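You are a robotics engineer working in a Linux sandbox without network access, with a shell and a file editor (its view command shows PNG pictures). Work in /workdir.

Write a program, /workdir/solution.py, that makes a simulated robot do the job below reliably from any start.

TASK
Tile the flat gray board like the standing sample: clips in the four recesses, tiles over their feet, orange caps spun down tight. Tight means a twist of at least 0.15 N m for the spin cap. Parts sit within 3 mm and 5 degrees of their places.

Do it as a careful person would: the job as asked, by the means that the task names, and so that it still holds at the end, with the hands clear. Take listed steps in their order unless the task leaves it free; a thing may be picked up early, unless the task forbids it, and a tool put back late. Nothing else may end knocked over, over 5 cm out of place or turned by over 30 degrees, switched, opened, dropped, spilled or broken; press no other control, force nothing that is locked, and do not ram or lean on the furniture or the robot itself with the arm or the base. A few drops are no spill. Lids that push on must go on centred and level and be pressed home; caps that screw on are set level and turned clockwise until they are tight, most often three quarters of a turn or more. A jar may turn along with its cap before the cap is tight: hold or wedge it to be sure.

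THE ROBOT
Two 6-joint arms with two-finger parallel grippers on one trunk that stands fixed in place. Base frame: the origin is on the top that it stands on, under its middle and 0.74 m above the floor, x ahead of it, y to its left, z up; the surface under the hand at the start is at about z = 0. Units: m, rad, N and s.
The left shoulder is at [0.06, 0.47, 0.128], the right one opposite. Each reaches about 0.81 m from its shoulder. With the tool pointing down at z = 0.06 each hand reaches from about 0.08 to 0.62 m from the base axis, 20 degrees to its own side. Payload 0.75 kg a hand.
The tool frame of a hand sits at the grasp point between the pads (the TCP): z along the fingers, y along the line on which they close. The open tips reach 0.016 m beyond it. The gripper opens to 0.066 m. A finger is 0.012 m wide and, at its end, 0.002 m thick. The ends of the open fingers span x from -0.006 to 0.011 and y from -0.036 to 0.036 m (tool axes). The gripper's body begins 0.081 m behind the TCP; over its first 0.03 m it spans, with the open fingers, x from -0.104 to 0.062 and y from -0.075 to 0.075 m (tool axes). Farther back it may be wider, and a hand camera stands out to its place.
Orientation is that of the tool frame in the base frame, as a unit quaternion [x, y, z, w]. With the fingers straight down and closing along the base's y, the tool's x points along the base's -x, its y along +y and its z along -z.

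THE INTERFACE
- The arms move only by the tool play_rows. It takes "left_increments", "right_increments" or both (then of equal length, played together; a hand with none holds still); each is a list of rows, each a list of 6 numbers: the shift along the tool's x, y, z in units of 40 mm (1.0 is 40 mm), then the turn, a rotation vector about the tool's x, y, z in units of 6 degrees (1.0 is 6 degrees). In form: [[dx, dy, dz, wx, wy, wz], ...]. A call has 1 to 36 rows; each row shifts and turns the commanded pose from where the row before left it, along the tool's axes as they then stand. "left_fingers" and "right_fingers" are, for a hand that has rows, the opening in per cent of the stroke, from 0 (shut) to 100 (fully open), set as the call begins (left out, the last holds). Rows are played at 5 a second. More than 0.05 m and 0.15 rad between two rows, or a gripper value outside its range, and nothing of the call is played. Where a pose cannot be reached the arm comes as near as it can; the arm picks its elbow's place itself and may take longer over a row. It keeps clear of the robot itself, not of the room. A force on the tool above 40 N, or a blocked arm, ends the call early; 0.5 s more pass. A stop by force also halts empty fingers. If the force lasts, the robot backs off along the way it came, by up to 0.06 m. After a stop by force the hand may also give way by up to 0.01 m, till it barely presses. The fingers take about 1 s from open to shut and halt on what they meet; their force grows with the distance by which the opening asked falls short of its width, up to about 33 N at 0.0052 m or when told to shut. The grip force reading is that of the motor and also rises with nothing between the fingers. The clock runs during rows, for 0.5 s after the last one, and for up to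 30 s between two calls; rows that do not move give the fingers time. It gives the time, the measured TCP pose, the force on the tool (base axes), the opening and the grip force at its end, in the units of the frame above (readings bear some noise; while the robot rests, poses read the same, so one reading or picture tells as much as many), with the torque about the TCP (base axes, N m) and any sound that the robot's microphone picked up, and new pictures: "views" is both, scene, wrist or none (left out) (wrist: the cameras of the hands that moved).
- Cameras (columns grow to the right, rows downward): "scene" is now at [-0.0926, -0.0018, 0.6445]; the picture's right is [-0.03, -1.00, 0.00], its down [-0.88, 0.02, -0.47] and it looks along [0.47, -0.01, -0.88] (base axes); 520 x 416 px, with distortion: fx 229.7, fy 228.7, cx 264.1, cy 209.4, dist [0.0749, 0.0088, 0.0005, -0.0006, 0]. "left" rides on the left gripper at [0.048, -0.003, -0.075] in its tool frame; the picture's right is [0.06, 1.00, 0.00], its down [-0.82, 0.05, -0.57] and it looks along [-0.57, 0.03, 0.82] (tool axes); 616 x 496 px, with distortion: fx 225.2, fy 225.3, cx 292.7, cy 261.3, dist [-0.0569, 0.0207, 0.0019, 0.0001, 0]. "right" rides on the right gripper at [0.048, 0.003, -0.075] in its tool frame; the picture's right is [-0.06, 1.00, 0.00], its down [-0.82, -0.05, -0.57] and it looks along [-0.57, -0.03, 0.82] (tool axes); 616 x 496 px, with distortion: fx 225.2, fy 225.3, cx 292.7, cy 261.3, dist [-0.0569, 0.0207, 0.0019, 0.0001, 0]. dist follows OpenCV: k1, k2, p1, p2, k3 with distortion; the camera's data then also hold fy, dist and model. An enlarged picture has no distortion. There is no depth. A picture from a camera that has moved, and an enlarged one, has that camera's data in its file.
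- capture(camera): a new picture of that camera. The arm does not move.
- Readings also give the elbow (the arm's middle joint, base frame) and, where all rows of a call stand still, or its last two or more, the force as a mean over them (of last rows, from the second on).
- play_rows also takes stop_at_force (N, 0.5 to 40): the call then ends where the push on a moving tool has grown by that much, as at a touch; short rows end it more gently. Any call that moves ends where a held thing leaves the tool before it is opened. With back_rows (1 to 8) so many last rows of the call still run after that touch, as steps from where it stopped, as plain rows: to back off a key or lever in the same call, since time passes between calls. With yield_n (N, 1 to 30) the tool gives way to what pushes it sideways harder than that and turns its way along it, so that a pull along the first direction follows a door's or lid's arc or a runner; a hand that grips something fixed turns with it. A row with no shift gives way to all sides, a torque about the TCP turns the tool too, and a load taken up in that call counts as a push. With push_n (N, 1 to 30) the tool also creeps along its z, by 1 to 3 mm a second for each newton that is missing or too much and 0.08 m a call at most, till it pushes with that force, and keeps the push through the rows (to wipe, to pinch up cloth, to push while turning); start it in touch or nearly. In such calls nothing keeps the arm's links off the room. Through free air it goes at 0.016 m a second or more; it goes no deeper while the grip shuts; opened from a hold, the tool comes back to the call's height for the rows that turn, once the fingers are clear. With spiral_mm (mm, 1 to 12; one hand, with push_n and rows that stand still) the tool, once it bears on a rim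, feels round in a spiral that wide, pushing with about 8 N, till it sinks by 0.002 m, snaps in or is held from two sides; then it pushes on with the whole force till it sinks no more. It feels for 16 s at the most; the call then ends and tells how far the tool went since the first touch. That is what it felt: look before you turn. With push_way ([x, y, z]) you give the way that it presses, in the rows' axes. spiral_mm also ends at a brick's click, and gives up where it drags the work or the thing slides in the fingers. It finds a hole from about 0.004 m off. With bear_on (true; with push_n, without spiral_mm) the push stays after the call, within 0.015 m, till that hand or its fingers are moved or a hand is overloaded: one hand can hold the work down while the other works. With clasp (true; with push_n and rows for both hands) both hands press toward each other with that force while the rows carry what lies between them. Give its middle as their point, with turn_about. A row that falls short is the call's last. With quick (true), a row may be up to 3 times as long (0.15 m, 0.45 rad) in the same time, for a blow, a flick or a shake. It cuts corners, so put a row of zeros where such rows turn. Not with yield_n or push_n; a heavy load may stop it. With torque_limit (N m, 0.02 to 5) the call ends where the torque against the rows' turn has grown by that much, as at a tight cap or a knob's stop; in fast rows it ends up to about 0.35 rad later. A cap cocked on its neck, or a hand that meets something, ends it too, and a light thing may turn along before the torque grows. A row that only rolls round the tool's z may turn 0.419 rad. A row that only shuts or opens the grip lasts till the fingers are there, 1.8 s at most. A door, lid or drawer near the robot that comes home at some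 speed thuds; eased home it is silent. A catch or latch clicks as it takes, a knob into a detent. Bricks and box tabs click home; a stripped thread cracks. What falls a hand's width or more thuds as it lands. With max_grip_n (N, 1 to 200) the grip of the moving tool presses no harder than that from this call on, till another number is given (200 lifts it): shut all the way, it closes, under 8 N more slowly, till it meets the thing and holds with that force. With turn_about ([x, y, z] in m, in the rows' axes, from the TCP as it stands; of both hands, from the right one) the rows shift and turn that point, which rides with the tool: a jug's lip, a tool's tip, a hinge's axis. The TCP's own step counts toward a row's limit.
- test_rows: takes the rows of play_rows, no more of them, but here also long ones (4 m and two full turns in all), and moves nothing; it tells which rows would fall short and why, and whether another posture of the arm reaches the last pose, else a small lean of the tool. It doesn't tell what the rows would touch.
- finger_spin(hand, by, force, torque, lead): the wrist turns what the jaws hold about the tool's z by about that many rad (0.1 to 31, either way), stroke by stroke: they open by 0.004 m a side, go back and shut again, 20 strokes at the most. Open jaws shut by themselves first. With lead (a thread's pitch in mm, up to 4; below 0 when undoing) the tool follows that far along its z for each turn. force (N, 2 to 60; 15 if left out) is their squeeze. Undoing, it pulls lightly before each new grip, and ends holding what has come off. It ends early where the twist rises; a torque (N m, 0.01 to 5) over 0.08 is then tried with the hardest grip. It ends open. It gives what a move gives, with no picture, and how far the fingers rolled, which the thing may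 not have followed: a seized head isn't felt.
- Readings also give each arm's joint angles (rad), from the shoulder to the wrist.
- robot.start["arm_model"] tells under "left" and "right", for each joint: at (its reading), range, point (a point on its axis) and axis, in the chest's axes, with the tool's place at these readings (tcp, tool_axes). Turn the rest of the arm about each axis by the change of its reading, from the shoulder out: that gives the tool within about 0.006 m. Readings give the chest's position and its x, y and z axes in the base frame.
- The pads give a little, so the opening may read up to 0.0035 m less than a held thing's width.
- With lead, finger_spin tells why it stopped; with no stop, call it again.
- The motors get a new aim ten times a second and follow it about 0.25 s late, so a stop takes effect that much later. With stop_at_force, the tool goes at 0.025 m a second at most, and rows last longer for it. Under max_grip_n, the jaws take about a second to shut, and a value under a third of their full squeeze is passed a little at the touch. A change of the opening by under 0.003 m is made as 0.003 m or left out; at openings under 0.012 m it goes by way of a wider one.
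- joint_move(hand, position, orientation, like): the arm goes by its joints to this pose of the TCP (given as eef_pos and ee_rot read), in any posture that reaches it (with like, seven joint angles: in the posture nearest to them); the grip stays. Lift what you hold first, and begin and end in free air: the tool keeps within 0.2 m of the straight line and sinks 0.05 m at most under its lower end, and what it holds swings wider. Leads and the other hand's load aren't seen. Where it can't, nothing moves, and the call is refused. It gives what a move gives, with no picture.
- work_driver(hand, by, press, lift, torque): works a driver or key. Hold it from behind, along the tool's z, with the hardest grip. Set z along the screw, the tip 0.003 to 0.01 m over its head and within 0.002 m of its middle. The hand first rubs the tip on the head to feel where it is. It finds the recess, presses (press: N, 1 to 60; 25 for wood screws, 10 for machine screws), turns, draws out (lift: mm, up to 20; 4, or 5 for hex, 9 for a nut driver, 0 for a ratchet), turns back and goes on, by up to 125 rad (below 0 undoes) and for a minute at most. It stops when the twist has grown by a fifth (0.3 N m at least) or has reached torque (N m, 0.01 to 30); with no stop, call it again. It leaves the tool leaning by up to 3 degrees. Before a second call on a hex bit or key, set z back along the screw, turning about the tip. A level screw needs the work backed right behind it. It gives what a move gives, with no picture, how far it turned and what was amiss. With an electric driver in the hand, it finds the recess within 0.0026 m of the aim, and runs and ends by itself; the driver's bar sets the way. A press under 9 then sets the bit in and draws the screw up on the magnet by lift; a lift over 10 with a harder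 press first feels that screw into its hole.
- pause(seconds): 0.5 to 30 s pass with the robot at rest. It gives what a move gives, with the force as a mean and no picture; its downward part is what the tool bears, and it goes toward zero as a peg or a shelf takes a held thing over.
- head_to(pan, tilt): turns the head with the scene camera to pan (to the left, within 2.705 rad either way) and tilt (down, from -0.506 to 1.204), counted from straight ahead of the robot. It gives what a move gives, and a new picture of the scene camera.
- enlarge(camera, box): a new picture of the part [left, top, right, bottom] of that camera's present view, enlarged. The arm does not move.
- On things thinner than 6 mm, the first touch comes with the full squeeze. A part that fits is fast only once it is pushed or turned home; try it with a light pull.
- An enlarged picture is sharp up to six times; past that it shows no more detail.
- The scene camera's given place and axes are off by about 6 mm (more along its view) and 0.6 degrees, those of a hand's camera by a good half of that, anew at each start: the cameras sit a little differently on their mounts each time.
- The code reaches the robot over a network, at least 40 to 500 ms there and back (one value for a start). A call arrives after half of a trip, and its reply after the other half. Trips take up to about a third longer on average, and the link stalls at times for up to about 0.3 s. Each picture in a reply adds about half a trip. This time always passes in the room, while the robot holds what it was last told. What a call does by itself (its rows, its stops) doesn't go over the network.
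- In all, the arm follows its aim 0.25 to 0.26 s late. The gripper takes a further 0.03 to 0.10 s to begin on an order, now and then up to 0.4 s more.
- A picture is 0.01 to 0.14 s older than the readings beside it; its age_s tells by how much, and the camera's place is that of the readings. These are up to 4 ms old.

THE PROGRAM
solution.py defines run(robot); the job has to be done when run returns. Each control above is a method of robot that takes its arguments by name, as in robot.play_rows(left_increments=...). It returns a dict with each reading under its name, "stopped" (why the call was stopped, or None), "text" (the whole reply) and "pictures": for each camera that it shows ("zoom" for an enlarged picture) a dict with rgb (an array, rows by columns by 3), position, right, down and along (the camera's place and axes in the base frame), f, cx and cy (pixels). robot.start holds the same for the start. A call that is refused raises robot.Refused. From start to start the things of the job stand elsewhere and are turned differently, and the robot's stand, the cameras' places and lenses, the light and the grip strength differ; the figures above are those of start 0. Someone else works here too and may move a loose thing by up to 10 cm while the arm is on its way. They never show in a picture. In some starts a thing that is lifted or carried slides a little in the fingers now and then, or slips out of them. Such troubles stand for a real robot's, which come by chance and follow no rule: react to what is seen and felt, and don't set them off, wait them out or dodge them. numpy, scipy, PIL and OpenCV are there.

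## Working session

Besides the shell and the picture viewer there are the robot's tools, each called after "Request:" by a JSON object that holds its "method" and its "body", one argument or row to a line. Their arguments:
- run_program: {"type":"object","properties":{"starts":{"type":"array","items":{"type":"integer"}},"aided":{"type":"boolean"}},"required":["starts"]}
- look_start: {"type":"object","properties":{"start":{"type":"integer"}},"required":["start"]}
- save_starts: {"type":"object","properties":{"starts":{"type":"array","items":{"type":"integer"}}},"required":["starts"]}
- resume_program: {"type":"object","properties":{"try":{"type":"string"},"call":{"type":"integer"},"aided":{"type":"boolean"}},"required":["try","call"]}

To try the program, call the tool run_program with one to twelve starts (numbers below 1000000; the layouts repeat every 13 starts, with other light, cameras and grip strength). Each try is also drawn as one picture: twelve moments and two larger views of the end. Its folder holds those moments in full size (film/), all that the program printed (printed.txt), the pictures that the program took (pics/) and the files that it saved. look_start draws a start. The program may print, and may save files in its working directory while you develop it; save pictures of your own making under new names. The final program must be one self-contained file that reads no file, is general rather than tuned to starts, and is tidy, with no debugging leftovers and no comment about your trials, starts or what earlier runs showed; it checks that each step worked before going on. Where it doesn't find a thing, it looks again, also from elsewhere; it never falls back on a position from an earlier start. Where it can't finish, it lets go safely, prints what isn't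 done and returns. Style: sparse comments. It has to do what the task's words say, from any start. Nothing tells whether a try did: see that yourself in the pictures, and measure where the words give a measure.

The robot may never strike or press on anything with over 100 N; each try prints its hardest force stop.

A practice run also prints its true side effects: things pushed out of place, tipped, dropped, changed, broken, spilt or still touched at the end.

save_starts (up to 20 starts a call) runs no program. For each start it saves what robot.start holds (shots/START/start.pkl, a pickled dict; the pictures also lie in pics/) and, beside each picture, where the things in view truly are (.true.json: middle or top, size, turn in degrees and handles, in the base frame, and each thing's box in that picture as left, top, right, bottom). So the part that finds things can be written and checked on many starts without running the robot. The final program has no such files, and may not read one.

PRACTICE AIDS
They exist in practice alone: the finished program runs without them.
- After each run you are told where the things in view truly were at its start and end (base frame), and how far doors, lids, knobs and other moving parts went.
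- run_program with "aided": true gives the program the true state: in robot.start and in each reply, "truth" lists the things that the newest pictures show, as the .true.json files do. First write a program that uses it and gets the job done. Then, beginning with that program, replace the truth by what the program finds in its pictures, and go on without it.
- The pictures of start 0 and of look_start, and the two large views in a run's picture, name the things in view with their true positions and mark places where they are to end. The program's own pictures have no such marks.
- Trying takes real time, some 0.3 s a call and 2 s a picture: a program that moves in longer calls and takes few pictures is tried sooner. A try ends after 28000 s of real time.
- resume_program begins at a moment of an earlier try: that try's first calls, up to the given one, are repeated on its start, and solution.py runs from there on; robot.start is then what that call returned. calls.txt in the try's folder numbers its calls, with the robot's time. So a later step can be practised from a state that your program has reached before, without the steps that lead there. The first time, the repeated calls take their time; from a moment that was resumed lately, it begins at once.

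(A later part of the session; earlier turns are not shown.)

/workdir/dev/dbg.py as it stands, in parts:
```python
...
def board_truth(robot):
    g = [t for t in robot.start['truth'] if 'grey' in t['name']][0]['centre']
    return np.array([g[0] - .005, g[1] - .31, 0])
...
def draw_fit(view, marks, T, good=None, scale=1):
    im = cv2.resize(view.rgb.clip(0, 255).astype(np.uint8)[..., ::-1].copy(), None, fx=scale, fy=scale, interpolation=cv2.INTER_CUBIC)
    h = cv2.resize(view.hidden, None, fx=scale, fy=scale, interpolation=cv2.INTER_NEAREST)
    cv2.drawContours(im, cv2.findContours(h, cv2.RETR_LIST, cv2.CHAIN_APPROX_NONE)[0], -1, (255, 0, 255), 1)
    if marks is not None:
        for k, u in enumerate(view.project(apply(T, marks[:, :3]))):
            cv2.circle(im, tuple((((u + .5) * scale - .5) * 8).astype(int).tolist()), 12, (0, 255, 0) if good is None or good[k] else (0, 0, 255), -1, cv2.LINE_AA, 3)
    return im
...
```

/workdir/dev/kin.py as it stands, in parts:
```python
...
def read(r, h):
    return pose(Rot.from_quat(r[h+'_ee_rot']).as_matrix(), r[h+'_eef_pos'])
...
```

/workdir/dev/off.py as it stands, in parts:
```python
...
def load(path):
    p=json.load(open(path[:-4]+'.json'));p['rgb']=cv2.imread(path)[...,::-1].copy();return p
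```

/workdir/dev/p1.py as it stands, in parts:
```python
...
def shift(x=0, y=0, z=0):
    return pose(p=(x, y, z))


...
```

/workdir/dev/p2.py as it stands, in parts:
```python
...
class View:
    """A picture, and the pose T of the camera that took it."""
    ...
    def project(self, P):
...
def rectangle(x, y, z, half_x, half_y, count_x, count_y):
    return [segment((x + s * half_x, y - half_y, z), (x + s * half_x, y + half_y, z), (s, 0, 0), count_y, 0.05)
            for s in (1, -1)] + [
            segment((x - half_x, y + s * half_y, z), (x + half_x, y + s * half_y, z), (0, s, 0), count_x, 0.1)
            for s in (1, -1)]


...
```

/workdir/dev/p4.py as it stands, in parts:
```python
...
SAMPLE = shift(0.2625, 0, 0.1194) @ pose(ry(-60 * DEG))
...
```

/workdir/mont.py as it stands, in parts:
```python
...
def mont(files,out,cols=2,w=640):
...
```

```bash
cd /workdir && cat dev/p5.py dev/dbg.py dev/x4.py dev/x5.py dev/off.py
```

```text
# ---------------------------------------------------------------- taking hold

def hover(place, grip):
    return up(place @ grip, CARRY - place[2, 3])


def hand_at(x, y, z, yaw, lean=0.0):
    """The tool's pose with its fingertips at a point, leaning about the line on which they close."""
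    return flat(x, y, z + 6 * MM * abs(np.sin(lean)), yaw) @ DOWN @ pose(ry(lean)) @ inv(TIP)


Grip = collections.namedtuple('Grip', 'T opening cost final')


def grips_of(kind):
    """Ways to hold a part, in its frame; `final` ones can also fit it to the board."""
    if kind == 'clip':
        holds = [(0, 22, yaw, gap, (yaw % 180 == 0) * 3 + (gap < 30), yaw % 180 != 0)
                 for yaw in (90, -90, 0, 180) for gap in (40, 22)]
    elif kind == 'cap':
        holds = [(0, 10, yaw, gap, gap < 45, True) for yaw in range(0, 360, 30) for gap in (50, 38)]
    else:
        holds = [(y, 2.5, yaw, 66, abs(y) / 12, True) for yaw in (90, -90) for y in (0, 18, -18, 34, -34)]
    centred = shift(TIP[0, 3] * (kind == 'cap'))
    return [Grip(hand_at(0, y * MM, z * MM, yaw * DEG, lean * DEG) @ centred, gap * MM, cost + abs(lean) / 6,
                 final)
            for y, z, yaw, gap, cost, final in holds for lean in (0, 7, -7, 14, -14, 22, -22)]


def turns(kind, T, step=180):
    return [T @ flat(0, 0, 0, a * DEG) for a in range(0, 360, 30 if kind == 'cap' else step)]


def effort(arm, place, grip, blocks):
    """How awkward it is to hold a part at a place by this grip; None where it cannot be done."""
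    low, high = place @ grip.T, hover(place, grip.T)
    if not (arm.reaches(high) and arm.reaches(low)):
        return None
    room = min(clearance(blocks, apply(T, finger_points(grip.opening))) for T in (low, up(low, 0.02)))
    if room < 2.5 * MM or min(clearance(blocks, apply(T, BODY)) for T in (low, high)) < 12 * MM:
        return None
    q = arm.joints_for(high)
    return grip.cost / 2 + 0.1 * q[5] ** 2 + 5 * max(0.75 - q[2], 0) + max(7 - room / MM, 0) / 2


class Planner(Workplace):
    """Chooses hands and grips, and spots where a part can change hands."""

    def options(self, part, places, among):
        blocks = self.blocks(part, places[0][2, 3] + 4 * MM)
        found = [(effort(arm, T, grip, blocks), arm, grip, T) for arm, grip in among for T in places]
        return sorted((f for f in found if f[0] is not None), key=lambda f: f[0])

    def spots(self, part):
        """Places where a part can be set down, on the bench or on what is built so far."""
        tiled = sum(p.done for p in self.parts if p.kind in TILE_LENGTH) == 4
        z, half_x = (BOARD_TOP + TILE_H, 0.085) if tiled else (BOARD_TOP, 0.112)
        holes = [] if part.kind in TILE_LENGTH else [block(shift(x, y), (-0.019, 0.019), (-0.013, 0.013), (0, 0.017))
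                                                      for x, y in RECESSES]
        levels = {h: [np.concatenate(c) for c in zip(self.blocks(part, h + MM), *([stacked(holes)] if holes else []))]
                  for h in (0.0, z)}
        points = part_points(part.kind)
        for x, y in itertools.product(np.arange(-0.26, 0.1, 0.02), np.arange(-0.3, 0.31, 0.02)):
            height = z if abs(x) < 0.115 and abs(y) < 0.14 else 0.0
            for T in turns(part.kind, shift(x, y, height), 30)[:1 if part.kind == 'cap' else 6]:
                P = apply(T, points)
                if not height or (abs(P[:, 0]).max() < half_x and abs(P[:, 1]).max() < 0.118):
                    room = clearance(levels[height], P)
                    if room > 10 * MM:
                        yield T, room

    def plan(self, part, goal, relays):
        """The next move of a part: (cost, arm, grip, place), where the place is the goal or a stop on the way."""
        pairs = [(arm, grip) for arm in self.arms for grip in grips_of(part.kind)]
        takes = self.options(part, [part.T], pairs)
        taking = {id(grip): cost for cost, _, grip, _ in takes}
        if not relays:
            puts = self.options(part, turns(part.kind, goal), [t[1:3] for t in takes if t[2].final])
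            return min(((cost + taking[id(grip)], arm, grip, T) for cost, arm, grip, T in puts),
                       key=lambda p: p[0], default=None)
        puts = self.options(part, turns(part.kind, goal), [p for p in pairs if p[1].final])
        putting = {id(grip): cost for cost, _, grip, _ in puts[::-1]}
        first = [t[1:3] for t in takes[:8]]
        second = list({id(p[2]): p[1:3] for p in puts}.values())[:8]
        if not first or not second:
            return None
        spots = [(5 * (apart(T, part.T) + apart(T, goal)) + max(30 - room / MM, 0) / 15, T) for T, room in self.spots(part)
                 if all(min(apart(arm.shoulder, T) for arm, _ in hands) < 0.6 for hands in (first, second))]
        best, tried = None, 0
        for detour, T in sorted(spots, key=lambda s: s[0]):
            laid = self.options(part, turns(part.kind, T), first)
            again = laid and self.options(part, turns(part.kind, T), second)
            if again:
                cost, arm, grip, place = min(((c + taking[id(g)], a, g, P) for c, a, g, P in laid), key=lambda p: p[0])
                cost += detour + min(c + putting[id(g)] for c, _, g, _ in again)
                best = min(best or (np.inf,), (cost, arm, grip, place), key=lambda p: p[0])
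                tried += 1
                if tried == 25:
                    break
        return best


# ---- development aids
import pickle, time
U = np.array([1e3, 1e3, 1e3, 57.3, 57.3, 57.3])
np.set_printoptions(precision=2, suppress=True, linewidth=200)
def truth_parts(things):
    out = []
    for t in things:
        kind = next((k for k in STOCK if k in t['name']), None)
        if kind: out.append((kind, np.array(t['centre']), (t['yaw'] - 90) * DEG, t))
    return out
def board_truth(robot):
    g = [t for t in robot.start['truth'] if 'grey' in t['name']][0]['centre']
    return np.array([g[0] - .005, g[1] - .31, 0])
def st(arm, T=None, tag=''):
    tip = (arm.tool @ TIP)[:3, 3] * 1000
    m = '' if T is None else np.r_[arm.miss(T)[0] * 1000, arm.miss(T)[1] / DEG]
    print(tag, arm.hand, 't', arm.reply['t'], 'tip', tip, m, 'F', arm.force, 'w %.1f' % (arm.width * 1000), arm.reply[arm.hand + '_grip_force'], arm.reply['stopped'])

SHOTS = [0]
import builtins
def flog(*a):
    with open('log.txt', 'a') as f: builtins.print(*a, file=f)
def draw_fit(view, marks, T, good=None, scale=1):
    im = cv2.resize(view.rgb.clip(0, 255).astype(np.uint8)[..., ::-1].copy(), None, fx=scale, fy=scale, interpolation=cv2.INTER_CUBIC)
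    h = cv2.resize(view.hidden, None, fx=scale, fy=scale, interpolation=cv2.INTER_NEAREST)
    cv2.drawContours(im, cv2.findContours(h, cv2.RETR_LIST, cv2.CHAIN_APPROX_NONE)[0], -1, (255, 0, 255), 1)
    if marks is not None:
        for k, u in enumerate(view.project(apply(T, marks[:, :3]))):
            cv2.circle(im, tuple((((u + .5) * scale - .5) * 8).astype(int).tolist()), 12, (0, 255, 0) if good is None or good[k] else (0, 0, 255), -1, cv2.LINE_AA, 3)
    return im
def LOG(*a, view=None, fit=None):
    tag = ''
    if view is not None:
        SHOTS[0] += 1; tag = '#%d' % SHOTS[0]
        cv2.imwrite('v%03d.jpg' % SHOTS[0], draw_fit(view, getattr(fit, 'marks', None), getattr(fit, 'T', None), getattr(fit, 'good', None)))
    flog(tag, *a)
def save_state(w, name):
    d = {k: v for k, v in w.__dict__.items() if k not in ('arms', 'parts', 'robot', 'views')}
    d['A'] = [{k: v for k, v in a.__dict__.items() if k not in ('held', 'robot', 'lens')} | {'heldi': w.parts.index(a.held) if a.held else None} for a in w.arms]
    d['P'] = [p.__dict__ for p in w.parts]; d['start'] = w.robot.start
    pickle.dump(d, open(name, 'wb'))
def load_state(cls, robot, name):
    d = pickle.load(open(name, 'rb')); w = object.__new__(cls)
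    robot.start = d.pop('start')
    w.arms, w.parts = [], []
    for p in d.pop('P'): x = object.__new__(Part); x.__dict__.update(p); w.parts.append(x)
    for a in d.pop('A'):
        x = object.__new__(Arm); x.__dict__.update(a); x.robot = robot; w.arms.append(x)
        x.lens = View(robot.start['pictures'][x.hand]); x.held = None if x.heldi is None else w.parts[x.heldi]
    w.__dict__.update(d); w.robot = robot
    return w
def truth_of(w, arm, kind, T, B):
    r = w.robot.capture(camera=arm.hand)
    c = [t for t in truth_parts(r['truth']) if t[0] == kind]
    if c:
        t = min(c, key=lambda t: np.linalg.norm((t[1] - B - T[:3, 3])[:2]))
        print('   TRUTH', kind, (t[1] - B) * 1000, 'yaw', round(wrap(t[2], np.pi) / DEG), 'tilt', t[3]['tilt'], t[3]['foot_top_z'], {k: v for k, v in t[3].items() if k not in ('name', 'centre', 'size', 'yaw', 'tilt', 'foot_top_z', 'box')}, ' est', T[:3, 3] * 1000, round(wrap(yaw_of(T), np.pi) / DEG, 1))

def ST(arm, T=None, tag='', point=TIP[:3, 3]):
    m = '' if T is None else np.r_[arm.miss(T, point)[0] * 1000, arm.miss(T, point)[1] / DEG]
    flog('   ', tag, arm.hand[0], 'c%d' % arm.robot.calls, 't', arm.reply['t'], apply(arm.tool, point) * 1000, m, 'F', arm.force, 'w %.1f' % (arm.width * 1000), arm.reply['stopped'] or '')
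def TRUTH(w, arm, kind, T):
    things = w.robot.last_truth
    if things:
        c = [t for t in truth_parts(things) if t[0] == kind]
        if c:
            B = w.robot.B
            t = min(c, key=lambda t: np.linalg.norm((t[1] - B - T[:3, 3])[:2]))
            flog('    TRUTH', kind, (t[1] - B) * 1000, 'yaw', round(wrap(t[2], np.pi) / DEG), 'tilt', t[3]['tilt'], t[3]['foot_top_z'], {k: v for k, v in t[3].items() if k not in ('name', 'centre', 'size', 'yaw', 'tilt', 'foot_top_z', 'box')}, ' est', T[:3, 3] * 1000, round(wrap(yaw_of(T), np.pi) / DEG, 1))
class Counting:
    def __init__(s, robot):
        s.inner, s.start, s.Refused, s.calls = robot, robot.start, robot.Refused, 0
        s.last_truth = robot.start.get('truth')
        try: s.B = board_truth(robot)
        except Exception: s.B = None
    def __getattr__(s, name):
        def call(**k):
            r = getattr(s.inner, name)(**k); s.calls += 1
            if r.get('pictures'): s.last_truth = r.get('truth')
            if r.get('stopped') or 'out of reach' in r['text'] or 'sound' in r['text']: flog('    !! c%d' % s.calls, name, r.get('stopped'), [l for l in r['text'].split('\n') if not l.startswith(('left_', 'right_', 'chest', 'head', 't:', 'truth'))])
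            return r
        return call
def checkpoint(w):
    w.B, w.calls = w.robot.B, w.robot.calls
    save_state(w, 'state%d.pkl' % w.robot.calls); flog('CHECKPOINT', w.robot.calls, max(a.reply['t'] for a in w.arms), 'cpu %.0f' % time.process_time())
def resume(robot, name):
    robot = Counting(robot); w = load_state(Job, robot, name); robot.B, robot.calls = w.B, w.calls
    return w
MOVES = []
_play = Arm.play
def _logged(self, aims, *a, **k):
    before = (self.aim.copy(), self.q.copy(), self.sag.copy())
    ok = _play(self, aims, *a, **k)
    r = self.reply; h = self.hand
    with open('moves.pkl', 'ab') as f:
        pickle.dump(dict(hand=h, call=self.robot.calls, before=before, aims=np.array(aims), aim=self.aim, q=self.q, F=r[h + '_ft_force'], M=r[h + '_torque'], mean=r.get(h + '_mean force'), held=self.held and self.held.kind, opening=self.opening, t=r['t'], ok=ok), f)
    return ok
Arm.play = _logged
def run(robot):
    w = Job(Counting(robot))
    w.locate_board()
    w.parts = w.survey()
    LOG([(p.kind, (p.T[:2, 3] * 1000).round()) for p in w.parts])
    for a in w.arms: w.calibrate(a)
    checkpoint(w)
    for x, y in sorted(RECESSES, key=lambda r: -r[1]):
        w.seat_clip(x, y); checkpoint(w)
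    for kind, y in (('red', HALF_Y), ('yellow', -HALF_Y)):
        w.lay_half(kind, y); checkpoint(w)
    for x in (ROW_PITCH, -ROW_PITCH):
        w.lay_long('white', x); checkpoint(w)
def ALL(w, arm):
    r = w.robot.capture(camera='scene')
    r2 = w.robot.capture(camera=arm.hand)
    seen = {}
    for k, c, y, t in truth_parts(r['truth']) + truth_parts(r2['truth']):
        c = (c - w.robot.B) * 1000
        if abs(c[0]) < 100 and abs(c[1]) < 100: seen[k + str(c.round())] = (round(wrap(y, np.pi) / DEG), t['tilt'])
    LOG('      ', *(k.replace(' ', '').replace('.', ',') + str(v) for k, v in seen.items()))
def run(robot):
    w = resume(robot, '/workdir/runs/013_start1/state309.pkl')
    clip = next(p for p in w.parts if p.kind == 'clip' and p.T[0, 3] > 0 and p.T[1, 3] < 0)
    cap = w.mount_cap(clip)
    checkpoint(w)
    arm = w.tighten(cap, JOINT_X, -CLIP_Y)
    checkpoint(w)
    ALL(w, arm)
    for k in range(10):
        arm.play([arm.aim + np.eye(6)[5] * 0.03] * 2)
        LOG('q6 %.3f lead %.1f' % (arm.q[5], (arm.aim - arm.q)[5] * 1000), arm.reply['right_torque'], arm.force)
    ALL(w, arm)
exec(''.join(open('/workdir/dev/'+f).read() for f in ('p1.py','p2.py','p3.py','p4.py','p5.py','p6.py','dbg.py')))
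import json,glob,sys,types
sys.path.insert(0,'/workdir')
from mont import mont
def load(path):
    p=json.load(open(path[:-4]+'.json'));p['rgb']=cv2.imread(path)[...,::-1].copy();return p
```

```bash
cd /workdir && cat dev/p6.py
```

```text
# ---------------------------------------------------------------- moving parts

GRIP_WIDTH = {'clip': (0.4 * MM, 13 * MM), 'cap': (20 * MM, 31 * MM)}


def height_of(kind):
    return np.vstack(solids(kind))[:, 2].max()


def lying(T, z):
    return flat(*T[:2, 3], z, yaw_of(T))


class Handler(Planner):
    """Picks parts up and sets them down, checking each step."""

    def holds(self, arm, part):
        low, high = GRIP_WIDTH.get(part.kind, (53 * MM, 60 * MM))
        return low < arm.width < high

    def pick(self, part, arm, grip):
        arm.opening = grip.opening
        self.travel(arm, hover(part.T, grip.T))
        above = height_of(part.kind) - (grip.T @ TIP)[2, 3] + 8 * MM
        for height, prior, reaches in ((above, doubt((5, 5, 2), (0.5, 0.5, 8)), (6, 4, 2.5, 1.5, 1, 1)),
                                       (0, doubt((2, 2, 1), (0.5, 0.5, 2)), (3, 2, 1.5, 1, 1))):
            fit = self.sight(arm, part, prior, reaches)
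            if fit is None:
                raise Trouble(f'a {part.kind} part is no longer in its place')
            part.T = fit.T
            arm.glide(up(part.T @ grip.T, height + 2 * MM))
        arm.settle(part.T @ grip.T, 1.2 * MM, 1.5 * MM)
        ST(arm, part.T @ grip.T, 'grasp')
        arm.fingers(0)
        if not self.holds(arm, part):
            raise Trouble(f'the fingers missed a {part.kind} part')
        part.in_hand, arm.held = inv(arm.tool) @ part.T, part
        part.in_hand[1, 3] = inv(grip.T)[1, 3]
        arm.glide(hover(part.T, grip.T), within=6 * MM)
        self.check_hold(arm)

    def check_hold(self, arm):
        """Measures anew how the part sits in the fingers."""
        part = arm.held
        turn = (2, 2, 0.1) if part.kind == 'cap' else (2.5, 0.4, 1)
        fit = self.holds(arm, part) and self.sight(arm, part, doubt(2, turn, apply(inv(part.in_hand), TIP[:3, 3])), (4, 2.5, 1.5, 1, 1))
        if not fit:
            raise Trouble(f'a {part.kind} part slipped')
        part.in_hand = inv(arm.tool) @ fit.T

    def lengthwise(self, kind, T):
        """Refines a tile's place along its length by both its ends, as the head sees them."""
        view = self.scene_zoom(apply(T, box(-0.04, 0.04, -0.135, 0.135, 0, 0.01)))
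        fit = Fit([view], end_marks(kind), T, doubt((0.01, 3, 0.01), 0.01), (4, 2.5, 1.5, 1.5))
        LOG('lengthwise', unnudge(inv(T) @ fit.T) * U, 'y %.2f' % (fit.T[1, 3] * 1000), 'share %.2f n %d' % (fit.share, fit.count), view=view, fit=fit)
        return fit.T if fit.count > 34 else T

    def carry(self, arm, place, height):
        """Takes the held part to this height over a place."""
        self.travel(arm, hover(place, inv(arm.held.in_hand)))
        arm.glide(up(place @ inv(arm.held.in_hand), height))
        self.check_hold(arm)

    def align(self, arm, place, near, high=2 * MM):
        in_hand = arm.held.in_hand
        good = arm.settle(place @ inv(in_hand), near, high, in_hand[:3, 3])
        ST(arm, place @ inv(in_hand), 'aligned', in_hand[:3, 3])
        return good

    def sink(self, arm, place):
        in_hand = arm.held.in_hand
        gap = arm.sink(place @ inv(in_hand), in_hand[:3, 3])
        ST(arm, place @ inv(in_hand), 'sunk', in_hand[:3, 3])
        return gap

    def release(self, arm, opening):
        part = arm.held
        part.T = arm.tool @ part.in_hand
        arm.fingers(opening)
        part.in_hand = arm.held = None
        arm.glide(up(arm.tool, CARRY - part.T[2, 3]), within=8 * MM)

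    def set_down(self, arm, place, opening):
        part = arm.held
        self.carry(arm, place, 10 * MM)
        self.sink(arm, place)
        self.release(arm, opening)
        part.T = lying(part.T, place[2, 3])

    def fetch(self, kind, goal):
        """Ends with a part of this kind in a hand that can fit it at the goal."""
        for _ in range(4):
            loose = sorted((p for p in self.parts if p.kind == kind and not p.done), key=lambda p: apart(p.T, goal))
            moves = sorted(((self.plan(p, goal, False), p) for p in loose), key=lambda m: m[0][0] if m[0] else np.inf)
            direct = bool(moves and moves[0][0])
            move, part = moves[0] if direct else next(((m, p) for p in loose for m in [self.plan(p, goal, True)] if m), (None, None))
            if move is None:
                break
            _, arm, grip, place = move
            LOG('fetch', kind, part.T[:3, 3] * 1000, arm.hand, 'direct' if direct else 'relay', place[:3, 3] * 1000, 'lean %.0f' % (np.arcsin(grip.T[0, 0] * 0 + grip.T[2, 0]) / DEG), 'y %.0f' % ((grip.T @ TIP)[1, 3] * 1000), 'cost %.1f' % move[0])
            self.pick(part, arm, grip)
            if direct:
                return arm, grip, place
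            self.set_down(arm, place, grip.opening)
        raise Trouble(f'no {kind} part can be got at')


# ---------------------------------------------------------------- the job

FLOOR = BOARD_TOP - RECESS_DEPTH
STEM_TOP, TILE_TOP, THREAD_START, PITCH = FLOOR + CLIP_H, BOARD_TOP + TILE_H, 37 * MM, 2 * MM
SEARCH = np.array([(0, 0), (0, 0), (1, 0), (-1, 0), (0, 1), (0, -1), (0, 0)]) * 0.9 * MM


class Job(Handler):

    def seat_clip(self, x, y):
        arm, grip, place = self.fetch('clip', shift(x + 0.3 * MM * np.sign(x), y, FLOOR + 0.6 * MM))
        part = arm.held
        self.carry(arm, place, 10 * MM)
        for dx, dy in SEARCH:
            self.align(arm, shift(dx, dy, 6.5 * MM) @ place, 0.6 * MM, 3 * MM)
            if self.sink(arm, shift(dx, dy) @ place) < 1.3 * MM:
                break
        self.release(arm, grip.opening)
        part.T = place
        fit = self.sight(arm, part, doubt(2, (4, 4, 3)), (2.5, 1.5, 1, 1), seated_marks)
        TRUTH(self, arm, part.kind, fit.T if fit else place)
        part.T, part.done = lying(fit.T, FLOOR), True

    def lower_tile(self, arm, place):
        part = arm.held
        self.align(arm, up(place, 9 * MM), 1.0 * MM, 3 * MM)
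        self.check_hold(arm)
        part.in_hand = inv(arm.tool) @ self.lengthwise(part.kind, arm.tool @ part.in_hand)
        TRUTH(self, arm, part.kind, arm.tool @ part.in_hand)
        self.align(arm, up(place, 9 * MM), 0.7 * MM, 3 * MM)
        self.sink(arm, place)
        self.release(arm, OPEN)
        self.measure_tile(arm, part)

    def measure_tile(self, arm, part):
        part.T = lying(part.T, BOARD_TOP)
        fit = self.sight(arm, part, doubt((2, 2, 0.3), (0.3, 0.3, 2)), (2.5, 1.5, 1, 1))
        part.T = self.lengthwise(part.kind, lying(fit.T, BOARD_TOP))
        TRUTH(self, arm, part.kind, part.T)

    def lay_half(self, kind, y):
        stems = [p.T[0, 3] for p in self.parts if p.kind == 'clip' and p.T[1, 3] * y > 0]
        arm, grip, place = self.fetch(kind, shift(np.mean(stems), y - 0.4 * MM * np.sign(y), BOARD_TOP))
        part = arm.held
        entry = STEM_TOP - BOARD_TOP
        self.carry(arm, place, entry + 8 * MM)
        for dx, _ in SEARCH[:4]:
            self.align(arm, shift(dx, 0, entry + 4.5 * MM) @ place, (0.6 * MM, 1.5 * MM), 3 * MM)
            if self.sink(arm, shift(dx, 0, entry - 6 * MM) @ place) < 3 * MM:
                break
        self.lower_tile(arm, place)
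        part.done = True

    def lay_long(self, kind, x):
        side = np.sign(x)
        edge = max(side * p.T[0, 3] for p in self.parts if p.done and p.kind in TILE_LENGTH and abs(p.T[0, 3]) < 0.03)
        arm, grip, place = self.fetch(kind, shift(x + side * (edge + 11 * MM), 0, BOARD_TOP))
        part = arm.held
        self.carry(arm, place, 14 * MM)
        self.lower_tile(arm, place)
        for _ in range(3):
            if abs(part.T[0, 3]) < ROW_PITCH + 1.2 * MM:
                break
            self.push_in(arm, part)
            self.measure_tile(arm, part)
        part.done = True

    def push_in(self, arm, part):
        """Slides a long tile up to the stems with one finger; the hand leans so that the other clears the tiles."""
        side, yaw = np.sign(part.T[0, 3]), np.sign(yaw_of(arm.tool)) * 90 * DEG
        leaning = [pose(ry(side * 11 * DEG)) @ hand_at(-side * OPEN / 2, 0, 0, yaw, lean * DEG)
                   for lean in (0, 7, -7, 14, -14, 22, -22)]
        start, end = (shift(side * (x + TILE_W / 2), part.T[1, 3], BOARD_TOP + 3.5 * MM)
                      for x in (abs(part.T[0, 3]) + 4 * MM, ROW_PITCH - 0.5 * MM))
        hand = next(T for T in leaning if arm.reaches(up(start @ T, 0.03), 0.1))
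        tip = inv(hand)[:3, 3]
        arm.glide(up(start @ hand, 0.016))
        arm.settle(up(start @ hand, 0.012), 1.5 * MM, 5 * MM, tip)
        arm.settle(start @ hand, 2 * MM, 1.5 * MM, tip)
        ST(arm, start @ hand, 'beside', tip)
        arm.glide(shift(side * MM) @ end @ hand, 3 * MM)
        ST(arm, end @ hand, 'pushed', tip)
        for _ in range(5):
            move, turn = arm.miss(end @ hand, tip)
            if side * move[0] < 0.7 * MM:
                break
            arm.trim(move * [0.8, 0.5, abs(move[2]) > 1.5 * MM], turn, tip)
            ST(arm, end @ hand, 'pushed', tip)
        arm.glide(shift(side * 6 * MM, 0, 2 * MM) @ arm.tool)
        arm.glide(up(arm.tool, 0.05))
        part.T = flat(side * ROW_PITCH, part.T[1, 3], BOARD_TOP, yaw_of(part.T))

    def mount_cap(self, clip, wrong=(0, 0)):
        arm, grip, place = self.fetch('cap', shift(*clip.T[:2, 3], THREAD_START))
        part = arm.held
        entry = STEM_TOP - THREAD_START
        facing = (place @ grip.T)[:2, 0]
        self.carry(arm, shift(*facing / np.linalg.norm(facing) * -0.032) @ place, entry + 12 * MM)
        view = arm.view(apply(clip.T, box(-0.015, 0.015, -0.015, 0.015, CLIP_H, CLIP_H)))
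        view = view.without([apply(arm.tool @ part.in_hand, s) for s in solids('cap')], 6)
        fit = Fit([view], stem_marks, clip.T, doubt((2, 2, 0.1), (0.05, 0.05, 2)), (2.5, 1.5, 1, 0.6, 0.6))
        LOG('stem', unnudge(inv(clip.T) @ fit.T) * U, fit.share, fit.count, view=view, fit=fit)
        TRUTH(self, arm, 'clip', fit.T)
        if fit.count > 25:
            clip.T = lying(fit.T, FLOOR)
        place = shift(*(clip.T - place)[:2, 3] + wrong) @ place
        arm.glide(up(place @ inv(part.in_hand), entry + 9 * MM), 8 * MM)
        for dy, dx in SEARCH:
            self.align(arm, shift(dx, dy, entry + 5 * MM) @ place, (1.0 * MM, 0.5 * MM), 3.5 * MM)
            if self.sink(arm, shift(dx, dy, entry - 7 * MM) @ place) < 3 * MM:
                break
        self.align(arm, up(place, 7 * MM), 1.0 * MM, 5 * MM)
        self.sink(arm, up(place, MM))
        self.release(arm, grip.opening)
        part.done = True
        return part

    def tighten(self, cap, x, y):
        """Spins a cap down stroke by stroke; the hand follows it, pressing lightly, till the twist has grown."""
        def over(arm, height, roll):
            T = shift(x, y, height) @ DOWN @ shift(z=-TIP[2, 3])
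            return T @ flat(0, 0, 0, roll - arm.joints_for(T)[5])
        arm = min(self.arms, key=lambda a: apart(a.shoulder, cap.T))
        arm.opening = 40 * MM
        self.travel(arm, over(arm, CARRY, -2.5))
        axis = np.array([0, 0, TIP[2, 3]])
        for stroke in range(12):
            fit = self.sight(arm, cap, doubt((1.5, 1.5, 2), (1.5, 1.5, 0.1)), (3, 2, 1, 1))
            cap.T = fit.T
            TRUTH(self, arm, 'cap', cap.T)
            arm.settle(over(arm, cap.T[2, 3] + 15 * MM, -2.5), 0.7 * MM, 3 * MM, axis)
            ST(arm, over(arm, cap.T[2, 3] + 15 * MM, -2.5), 'ready', axis)
            arm.fingers(0)
            free, start = arm.aim, arm.q
            down = (arm.joints_for(up(arm.tool, -MM)) - start) / MM
            count = 35
            aims = [free + down * (min(k, 3) / 3 * 2.5 * MM + k / count * 5 / (2 * np.pi) * PITCH) + np.eye(6)[5] * 5 * k / count for k in range(1, count + 1)]
            stopped = arm.play(aims, torque_limit=0.2)
            ST(arm, None, 'turned', axis); LOG('        ', arm.q[5], arm.reply[arm.hand + '_torque'])
            if stopped:
                break
            arm.opening = 40 * MM
            arm.play([arm.aim - down * 2.5 * MM] * 2)
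            arm.play([np.r_[arm.aim[:5], a] for a in np.linspace(arm.aim[5], -2.5, 14)[1:]], 0.41)
        return arm
```

```bash
cd /workdir && ls runs && ls runs/019_start1 | head -30 && cat dev/x6.py && cat tmp/t10.py tmp/t11.py && cat mont.py
```

```text
002_start1
003_start0
004_start1
005_start1
006_start1
008_start1
008_start11
008_start2
009_start1
010_start1
010_start16
010_start2
010_start30
011_start1
011_start12
011_start3
011_start9
012_start1
012_start3
012_start9
013_start1
014_start1
015_start1
016_start1
017_start12
017_start9
018_start1
019_start1
calls.txt
film
film.png
log.txt
moves.pkl
pics
printed.txt
solution.py
state335.pkl
state389.pkl
v001.jpg
v002.jpg
v003.jpg
v004.jpg
v005.jpg
v006.jpg
v007.jpg
v008.jpg
v009.jpg
v010.jpg
v011.jpg
def jacob(arm, point):
    T = arm.tool; J = np.zeros((6, 6))
    for j, d in enumerate(np.eye(6) * 1e-4):
        B = arm.fix @ arm.model(arm.q + d, arm.errors)
        J[:, j] = np.r_[apply(B, point) - apply(T, point), rotvec(B[:3, :3] @ T[:3, :3].T)] / 1e-4
    return J
def trim(arm, T, mode, high, point=TIP[:3, 3]):
    move, turn = arm.miss(T, point)
    e = np.r_[move[:2], move[2] * (abs(move[2]) > high), turn]
    W = 1 / np.array([.3e-3, .3e-3, .6e-3, .8 * DEG, .8 * DEG, .15 * DEG])
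    D = 1 / np.array([3e-3, 1.5e-3, 12e-3, 15e-3, 15e-3, 50e-3])
    J = jacob(arm, point) * W[:, None]
    step = -np.linalg.solve(J.T @ J + np.diag(D ** 2), J.T @ (e * W))
    step[abs(step) < 0.0015] = 0
    lead = arm.aim - arm.q
    if step[1] == 0: lead[1] = arm.sag[1]
    if mode == 'B':
        arm.play([arm.q + lead + step])
    elif mode == 'C':
        arm.play([arm.q + lead + step + np.sign(step) * [0.001, 0.008, 0.005, 0.002, 0.002, 0.002] * (step * (lead - arm.sag) < 0)])
    elif mode == 'D':
        goal = arm.q + step + np.where(step == 0, lead, arm.sag + np.sign(step) * [0.001, 0.010, 0.005, 0.002, 0.002, 0.002])
        arm.play([goal - np.sign(step) * [0.006, 0, 0.0, 0.022, 0.022, 0], goal])
    elif mode == 'E':
        goal = arm.q + lead + step
        w = np.array([0, 0, 0, 0, 0, 0.04])
        arm.play([goal + w, goal - w, goal])
def run(robot):
    w = resume(robot, '/workdir/runs/012_start1/state42.pkl')
    arm = w.arms[1]; rng = np.random.default_rng(1); out = []
    for k in range(40):
        mode = 'ABCDE'[k % 5]
        if k % 5 == 0: spot = (rng.uniform(-.06, .04), rng.uniform(-.08, .03), rng.choice([-90, 90]) * DEG)
        T = hand_at(spot[0], spot[1], 0.05, spot[2])
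        arm.glide(shift(rng.uniform(-.03, .0), rng.uniform(-.04, .0), 0.05) @ T)
        arm.glide(up(T, 0.01)); arm.glide(up(T, 0.001))
        rows = [np.r_[arm.miss(T)[0] * 1000, arm.miss(T)[1] / DEG]]
        for i in range(6):
            if mode == 'A': arm.settle(T, 0.01 * MM, 1.5 * MM, tries=1)
            else: trim(arm, T, mode, 1.5 * MM)
            rows.append(np.r_[arm.miss(T)[0] * 1000, arm.miss(T)[1] / DEG])
        out.append((mode, np.array(rows)))
    pickle.dump(out, open('out.pkl', 'wb'))
exec(open('dev/off.py').read())
def world(s,cls=Planner):
    d=pickle.load(open(f'shots/{s}/start.pkl','rb'));d['truth']=json.load(open(f'shots/{s}/pics/000_scene.true.json'))['things']
    r=types.SimpleNamespace(start=d);B=board_truth(r);w=cls(r);w.adopt(shift(*-B))
    w.parts=[Part(k,flat(*(c-B)[:2],0,yaw)) for k,c,yaw,t in truth_parts(d['truth'])]
    for a in w.arms:
        a.q=a.joints_for(a.shoulder@flat(0,0,0,.15*SIDE[a.hand])@shift(.25,0,.09)@DOWN)
    return w,B
def desc(p):
    c,a,g,T=p;return '%s c%.1f y%.0f ln%.0f op%.0f'%(a.hand[0],c,(g.T@TIP)[1,3]*1000,np.degrees(np.arccos(-g.T[2,2])),g.opening*1000)
if __name__=='__main__':
  for s in map(int,sys.argv[1:]):
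    w,B=world(s);t0=time.time();print('layout',s,B)
    steps=[('clip',flat(x,y,.013)) for x,y in sorted(RECESSES,key=lambda r:-r[1])]+[('red',flat(0,.061,.016)),('yellow',flat(0,-.061,.016)),('white',flat(.072,0,.016)),('white',flat(-.072,0,.016))]+[('cap',flat(x,y,.057)) for x,y in sorted(RECESSES,key=lambda r:-r[1])]
    for kind,goal in steps:
        out=''
        for hop in range(3):
            for relays in (False,True):
                ps=[(w.plan(p,goal,relays),p) for p in w.parts if p.kind==kind and not p.done];ps=[p for p in ps if p[0]]
                if ps: break
            if not ps: out+=' NONE';break
            plan,p=min(ps,key=lambda p:p[0][0]);c,arm,g,T=plan
            ok=''
            arm.opening=g.opening
            for k,(place) in enumerate((p.T,T)):
                H=hover(place,g.T);r=route(arm,H,w.blocks());ok+=' NOROUTE' if r is None else ' %d'%len(r);arm.q=arm.joints_for(H)
                p.in_hand=inv(g.T);arm.held=p;arm.opening=0.058 if kind in TILE_LENGTH else 0.01
            p.in_hand=arm.held=None
            out+=' (%d,%d) %s%s ->'%(*(p.T[:2,3]+B[:2])*1000,desc(plan),ok);p.T=T
            if not relays:
                p.done=True
                if kind=='cap': p.T=up(T,-.031)
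                if kind=='white': p.T=shift(-.01*np.sign(T[0,3]))@T
                break
        print('  ',kind,out)
    print('   %.0fs'%(time.time()-t0))
exec(open('/workdir/dev/off.py').read())
class R: pass
f=sorted(glob.glob('runs/017_start9/state*.pkl'),key=lambda s:int(s.split('state')[-1][:-4]))[-1]
w=load_state(Job,R(),f)
goal=shift(.072,0,.016)
for p in w.parts:
    if p.kind=='white':
        pairs=[(a,g) for a in w.arms for g in grips_of('white')]
        d=lambda o:[(a.hand[0],round(np.arcsin(g.T[1,2])/DEG),round((g.T@TIP)[1,3]*1e3),round(yaw_of(g.T)/DEG),round(c,1)) for c,a,g,T in o][:10]
        print(p.T[:2,3],yaw_of(p.T)/DEG,'takes',d(w.options(p,[p.T],pairs)))
        print('puts',d(w.options(p,turns('white',goal),pairs)))
        print(len(list(w.spots(p))))
for a in w.arms: print(a.shoulder[:3,3], a.errors[:3]*1e3, a.errors[6:12]/DEG)
import sys,cv2,numpy as np
def mont(files,out,cols=2,w=640):
    ims=[]
    for f in files:
        im=cv2.imread(f) if isinstance(f,str) else f
        im=cv2.resize(im,(w,int(im.shape[0]*w/im.shape[1])),interpolation=cv2.INTER_AREA if im.shape[1]>w else cv2.INTER_CUBIC)
        if isinstance(f,str): cv2.putText(im,f.split('/')[-1][:-4],(4,16),0,0.55,(0,255,0),1)
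        ims.append(im)
    H=max(i.shape[0] for i in ims)
    ims=[np.pad(i,((0,H-i.shape[0]),(0,0),(0,0))) for i in ims]
    while len(ims)%cols: ims.append(ims[0]*0)
    cv2.imwrite(out,np.vstack([np.hstack(ims[i:i+cols]) for i in range(0,len(ims),cols)]))
if __name__=='__main__':
    mont(sys.argv[3:],'/workdir/tmp/m.png',int(sys.argv[1]),int(sys.argv[2]))
```

View /workdir/start0/pics/000_scene.png

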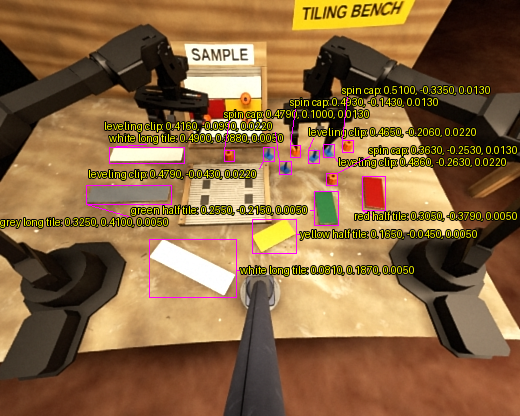

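```bash
cd /workdir && tail -32 runs/019_start1/log.txt | cut -c1-220; cat > tmp/t12.py <<'E'
exec(open('/workdir/dev/off.py').read())
ims=[]
for s in range(13):
    d=pickle.load(open(f'shots/{s}/start.pkl','rb'));d['truth']=json.load(open(f'shots/{s}/pics/000_scene.true.json'))['things']
    B=board_truth(types.SimpleNamespace(start=d))
    v=View(d['pictures']['scene']); v.T=shift(*-B)@v.T
    marks=np.vstack([m for x,y,h in ((0,.061,.059),(0,-.061,.059),(.062,0,.12),(-.062,0,.12)) for m in rectangle(x,y,0,.029,h,6,12)])
    im=draw_fit(v,marks,SAMPLE,scale=3)
    c=(v.project(SAMPLE[:3,3])*3).astype(int)
    ims.append(im[max(c[1]-150,0):max(c[1]-150,0)+300,c[0]-190:c[0]+190])
mont(ims,'tmp/m.png',5,300)
E
python3 tmp/t12.py
```

```text
    ready r c362 t 513.0 [ 31.57 -70.61  52.22] [ 0.57 -0.61  2.86  0.62 -0.16  0.07] F [-0.7 -1.  -0.8] w 39.5 
    turned r c364 t 522.1 [ 30.2  -70.2   50.57]  F [-0.9 -0.1  0. ] w 27.4 
          2.4848795471636835 [-0.03, 0.11, 0.04]
#9 sight cap False [ 0.14 -0.2  -2.49  0.09 -0.   -0.  ] share 1.00 n 61 colour 0.62 seen 1.00 [0.08 0.05 0.25 0.15 0.25 0.1 ]
    TRUTH cap [ 31. -70.  44.] yaw 48 tilt 0 [0.031, 0.057] {}  est [ 30.81 -69.92  31.87] 30.1
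    ready r c374 t 533.1 [ 31.97 -70.46  48.22] [ 0.97 -0.46  1.35  0.88 -0.36 -0.07] F [ 1.1  1.5 -0.5] w 40.3 
    turned r c376 t 542.2 [ 30.2  -70.13  46.21]  F [-0.1  0.4  0.3] w 25.5 
          2.494025448502666 [-0.07, 0.1, 0.0]
#10 sight cap False [ 0.46  0.26 -2.1   0.2   0.66  0.  ] share 1.00 n 35 colour 0.61 seen 0.47 [0.11 0.06 0.33 0.24 0.46 0.1 ]
    TRUTH cap [ 31. -70.  41.] yaw -59 tilt 0 [0.028, 0.054] {}  est [ 31.04 -69.48  29.76] 30.1
    ready r c380 t 547.6 [ 30.71 -70.15  47.34] [-0.29 -0.15  2.57  0.85 -0.14  0.16] F [-0.5  0.2 -1. ] w 39.5 
    turned r c382 t 556.7 [ 29.65 -69.14  46.25]  F [ 0.3 -0.2  0.9] w 25.5 
          2.4743598729362324 [-0.1, -0.05, 0.09]
#11 sight cap False [-0.57 -0.   -2.14  0.09 -0.07 -0.  ] share 0.97 n 33 colour 0.59 seen 0.45 [0.13 0.06 0.35 0.22 0.51 0.1 ]
    TRUTH cap [ 31. -70.  39.] yaw 25 tilt 0 [0.026, 0.052] {}  est [ 30.49 -69.78  27.64] 30.1
    ready r c387 t 562.9 [ 31.58 -70.04  42.9 ] [ 0.58 -0.04  0.26  1.02 -0.59  0.26] F [ 0.7  2.1 -0.1] w 40.5 
    !! c389 play_rows stopped in row 9 (right hand): the torque grew by the amount asked; the commanded pose is now the measured one ["right joints allow a turn about the tool's z of: [4.363, -1.571]", 'stopped in row 9 
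    turned r c389 t 566.7 [ 32.36 -71.64  41.69]  F [-0.8 -0.2  0.2] w 25.5 stopped in row 9 (right hand): the torque grew by the amount asked; the commanded pose is now the measured one
          -1.3988473438947668 [0.01, -0.01, -0.19]
CHECKPOINT 389 566.7 cpu 5
        red[0,62,21,](0, 0) yellow[-1,-60,21,](0, 0) white[61,-1,21,](1, 0) white[-63,-1,21,](0, 0) clip[-30,69,35,](0, 0) clip[-32,-70,35,](0, 0) clip[30,71,35,](0, 0) clip[30,-70,35,](-3, 0) cap[30,-70,39,](-20, 0)
 q6 -1.400 lead 30.8 [-0.12, 0.24, 0.06] [-0.5  0.2  0. ]
 q6 -1.387 lead 48.4 [0.01, 0.0, 0.19] [-1.2 -0.7 -0.3]
 q6 -1.375 lead 65.9 [-0.22, 0.09, 0.34] [ 0.7  0.9 -0.9]
 q6 -1.347 lead 67.7 [-0.17, 0.07, 0.32] [-0.1  0.4  0.3]
 q6 -1.318 lead 68.7 [-0.18, 0.03, 0.34] [2.7 1.1 2.5]
 q6 -1.288 lead 69.0 [-0.1, -0.03, 0.35] [ 0.9 -1.1  0.3]
 q6 -1.255 lead 66.4 [-0.06, -0.02, 0.31] [-0.1 -2.   0.9]
 q6 -1.224 lead 65.3 [-0.04, 0.03, 0.31] [ 0.3 -2.3 -0.3]
 q6 -1.189 lead 60.2 [-0.14, 0.1, 0.3] [-0.1 -0.4  1.4]
 q6 -1.154 lead 55.1 [-0.15, 0.22, 0.31] [ 0.7 -0.6  4.6]
        red[0,62,21,](0, 0) yellow[-1,-59,21,](-2, 0) white[62,-1,21,](0, 0) white[-63,-1,21,](0, 0) clip[-30,69,35,](0, 0) clip[-32,-70,35,](0, 0) clip[30,71,35,](0, 0) clip[30,-70,35,](-4, 0) cap[30,-70,39,](-24, 0)
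```

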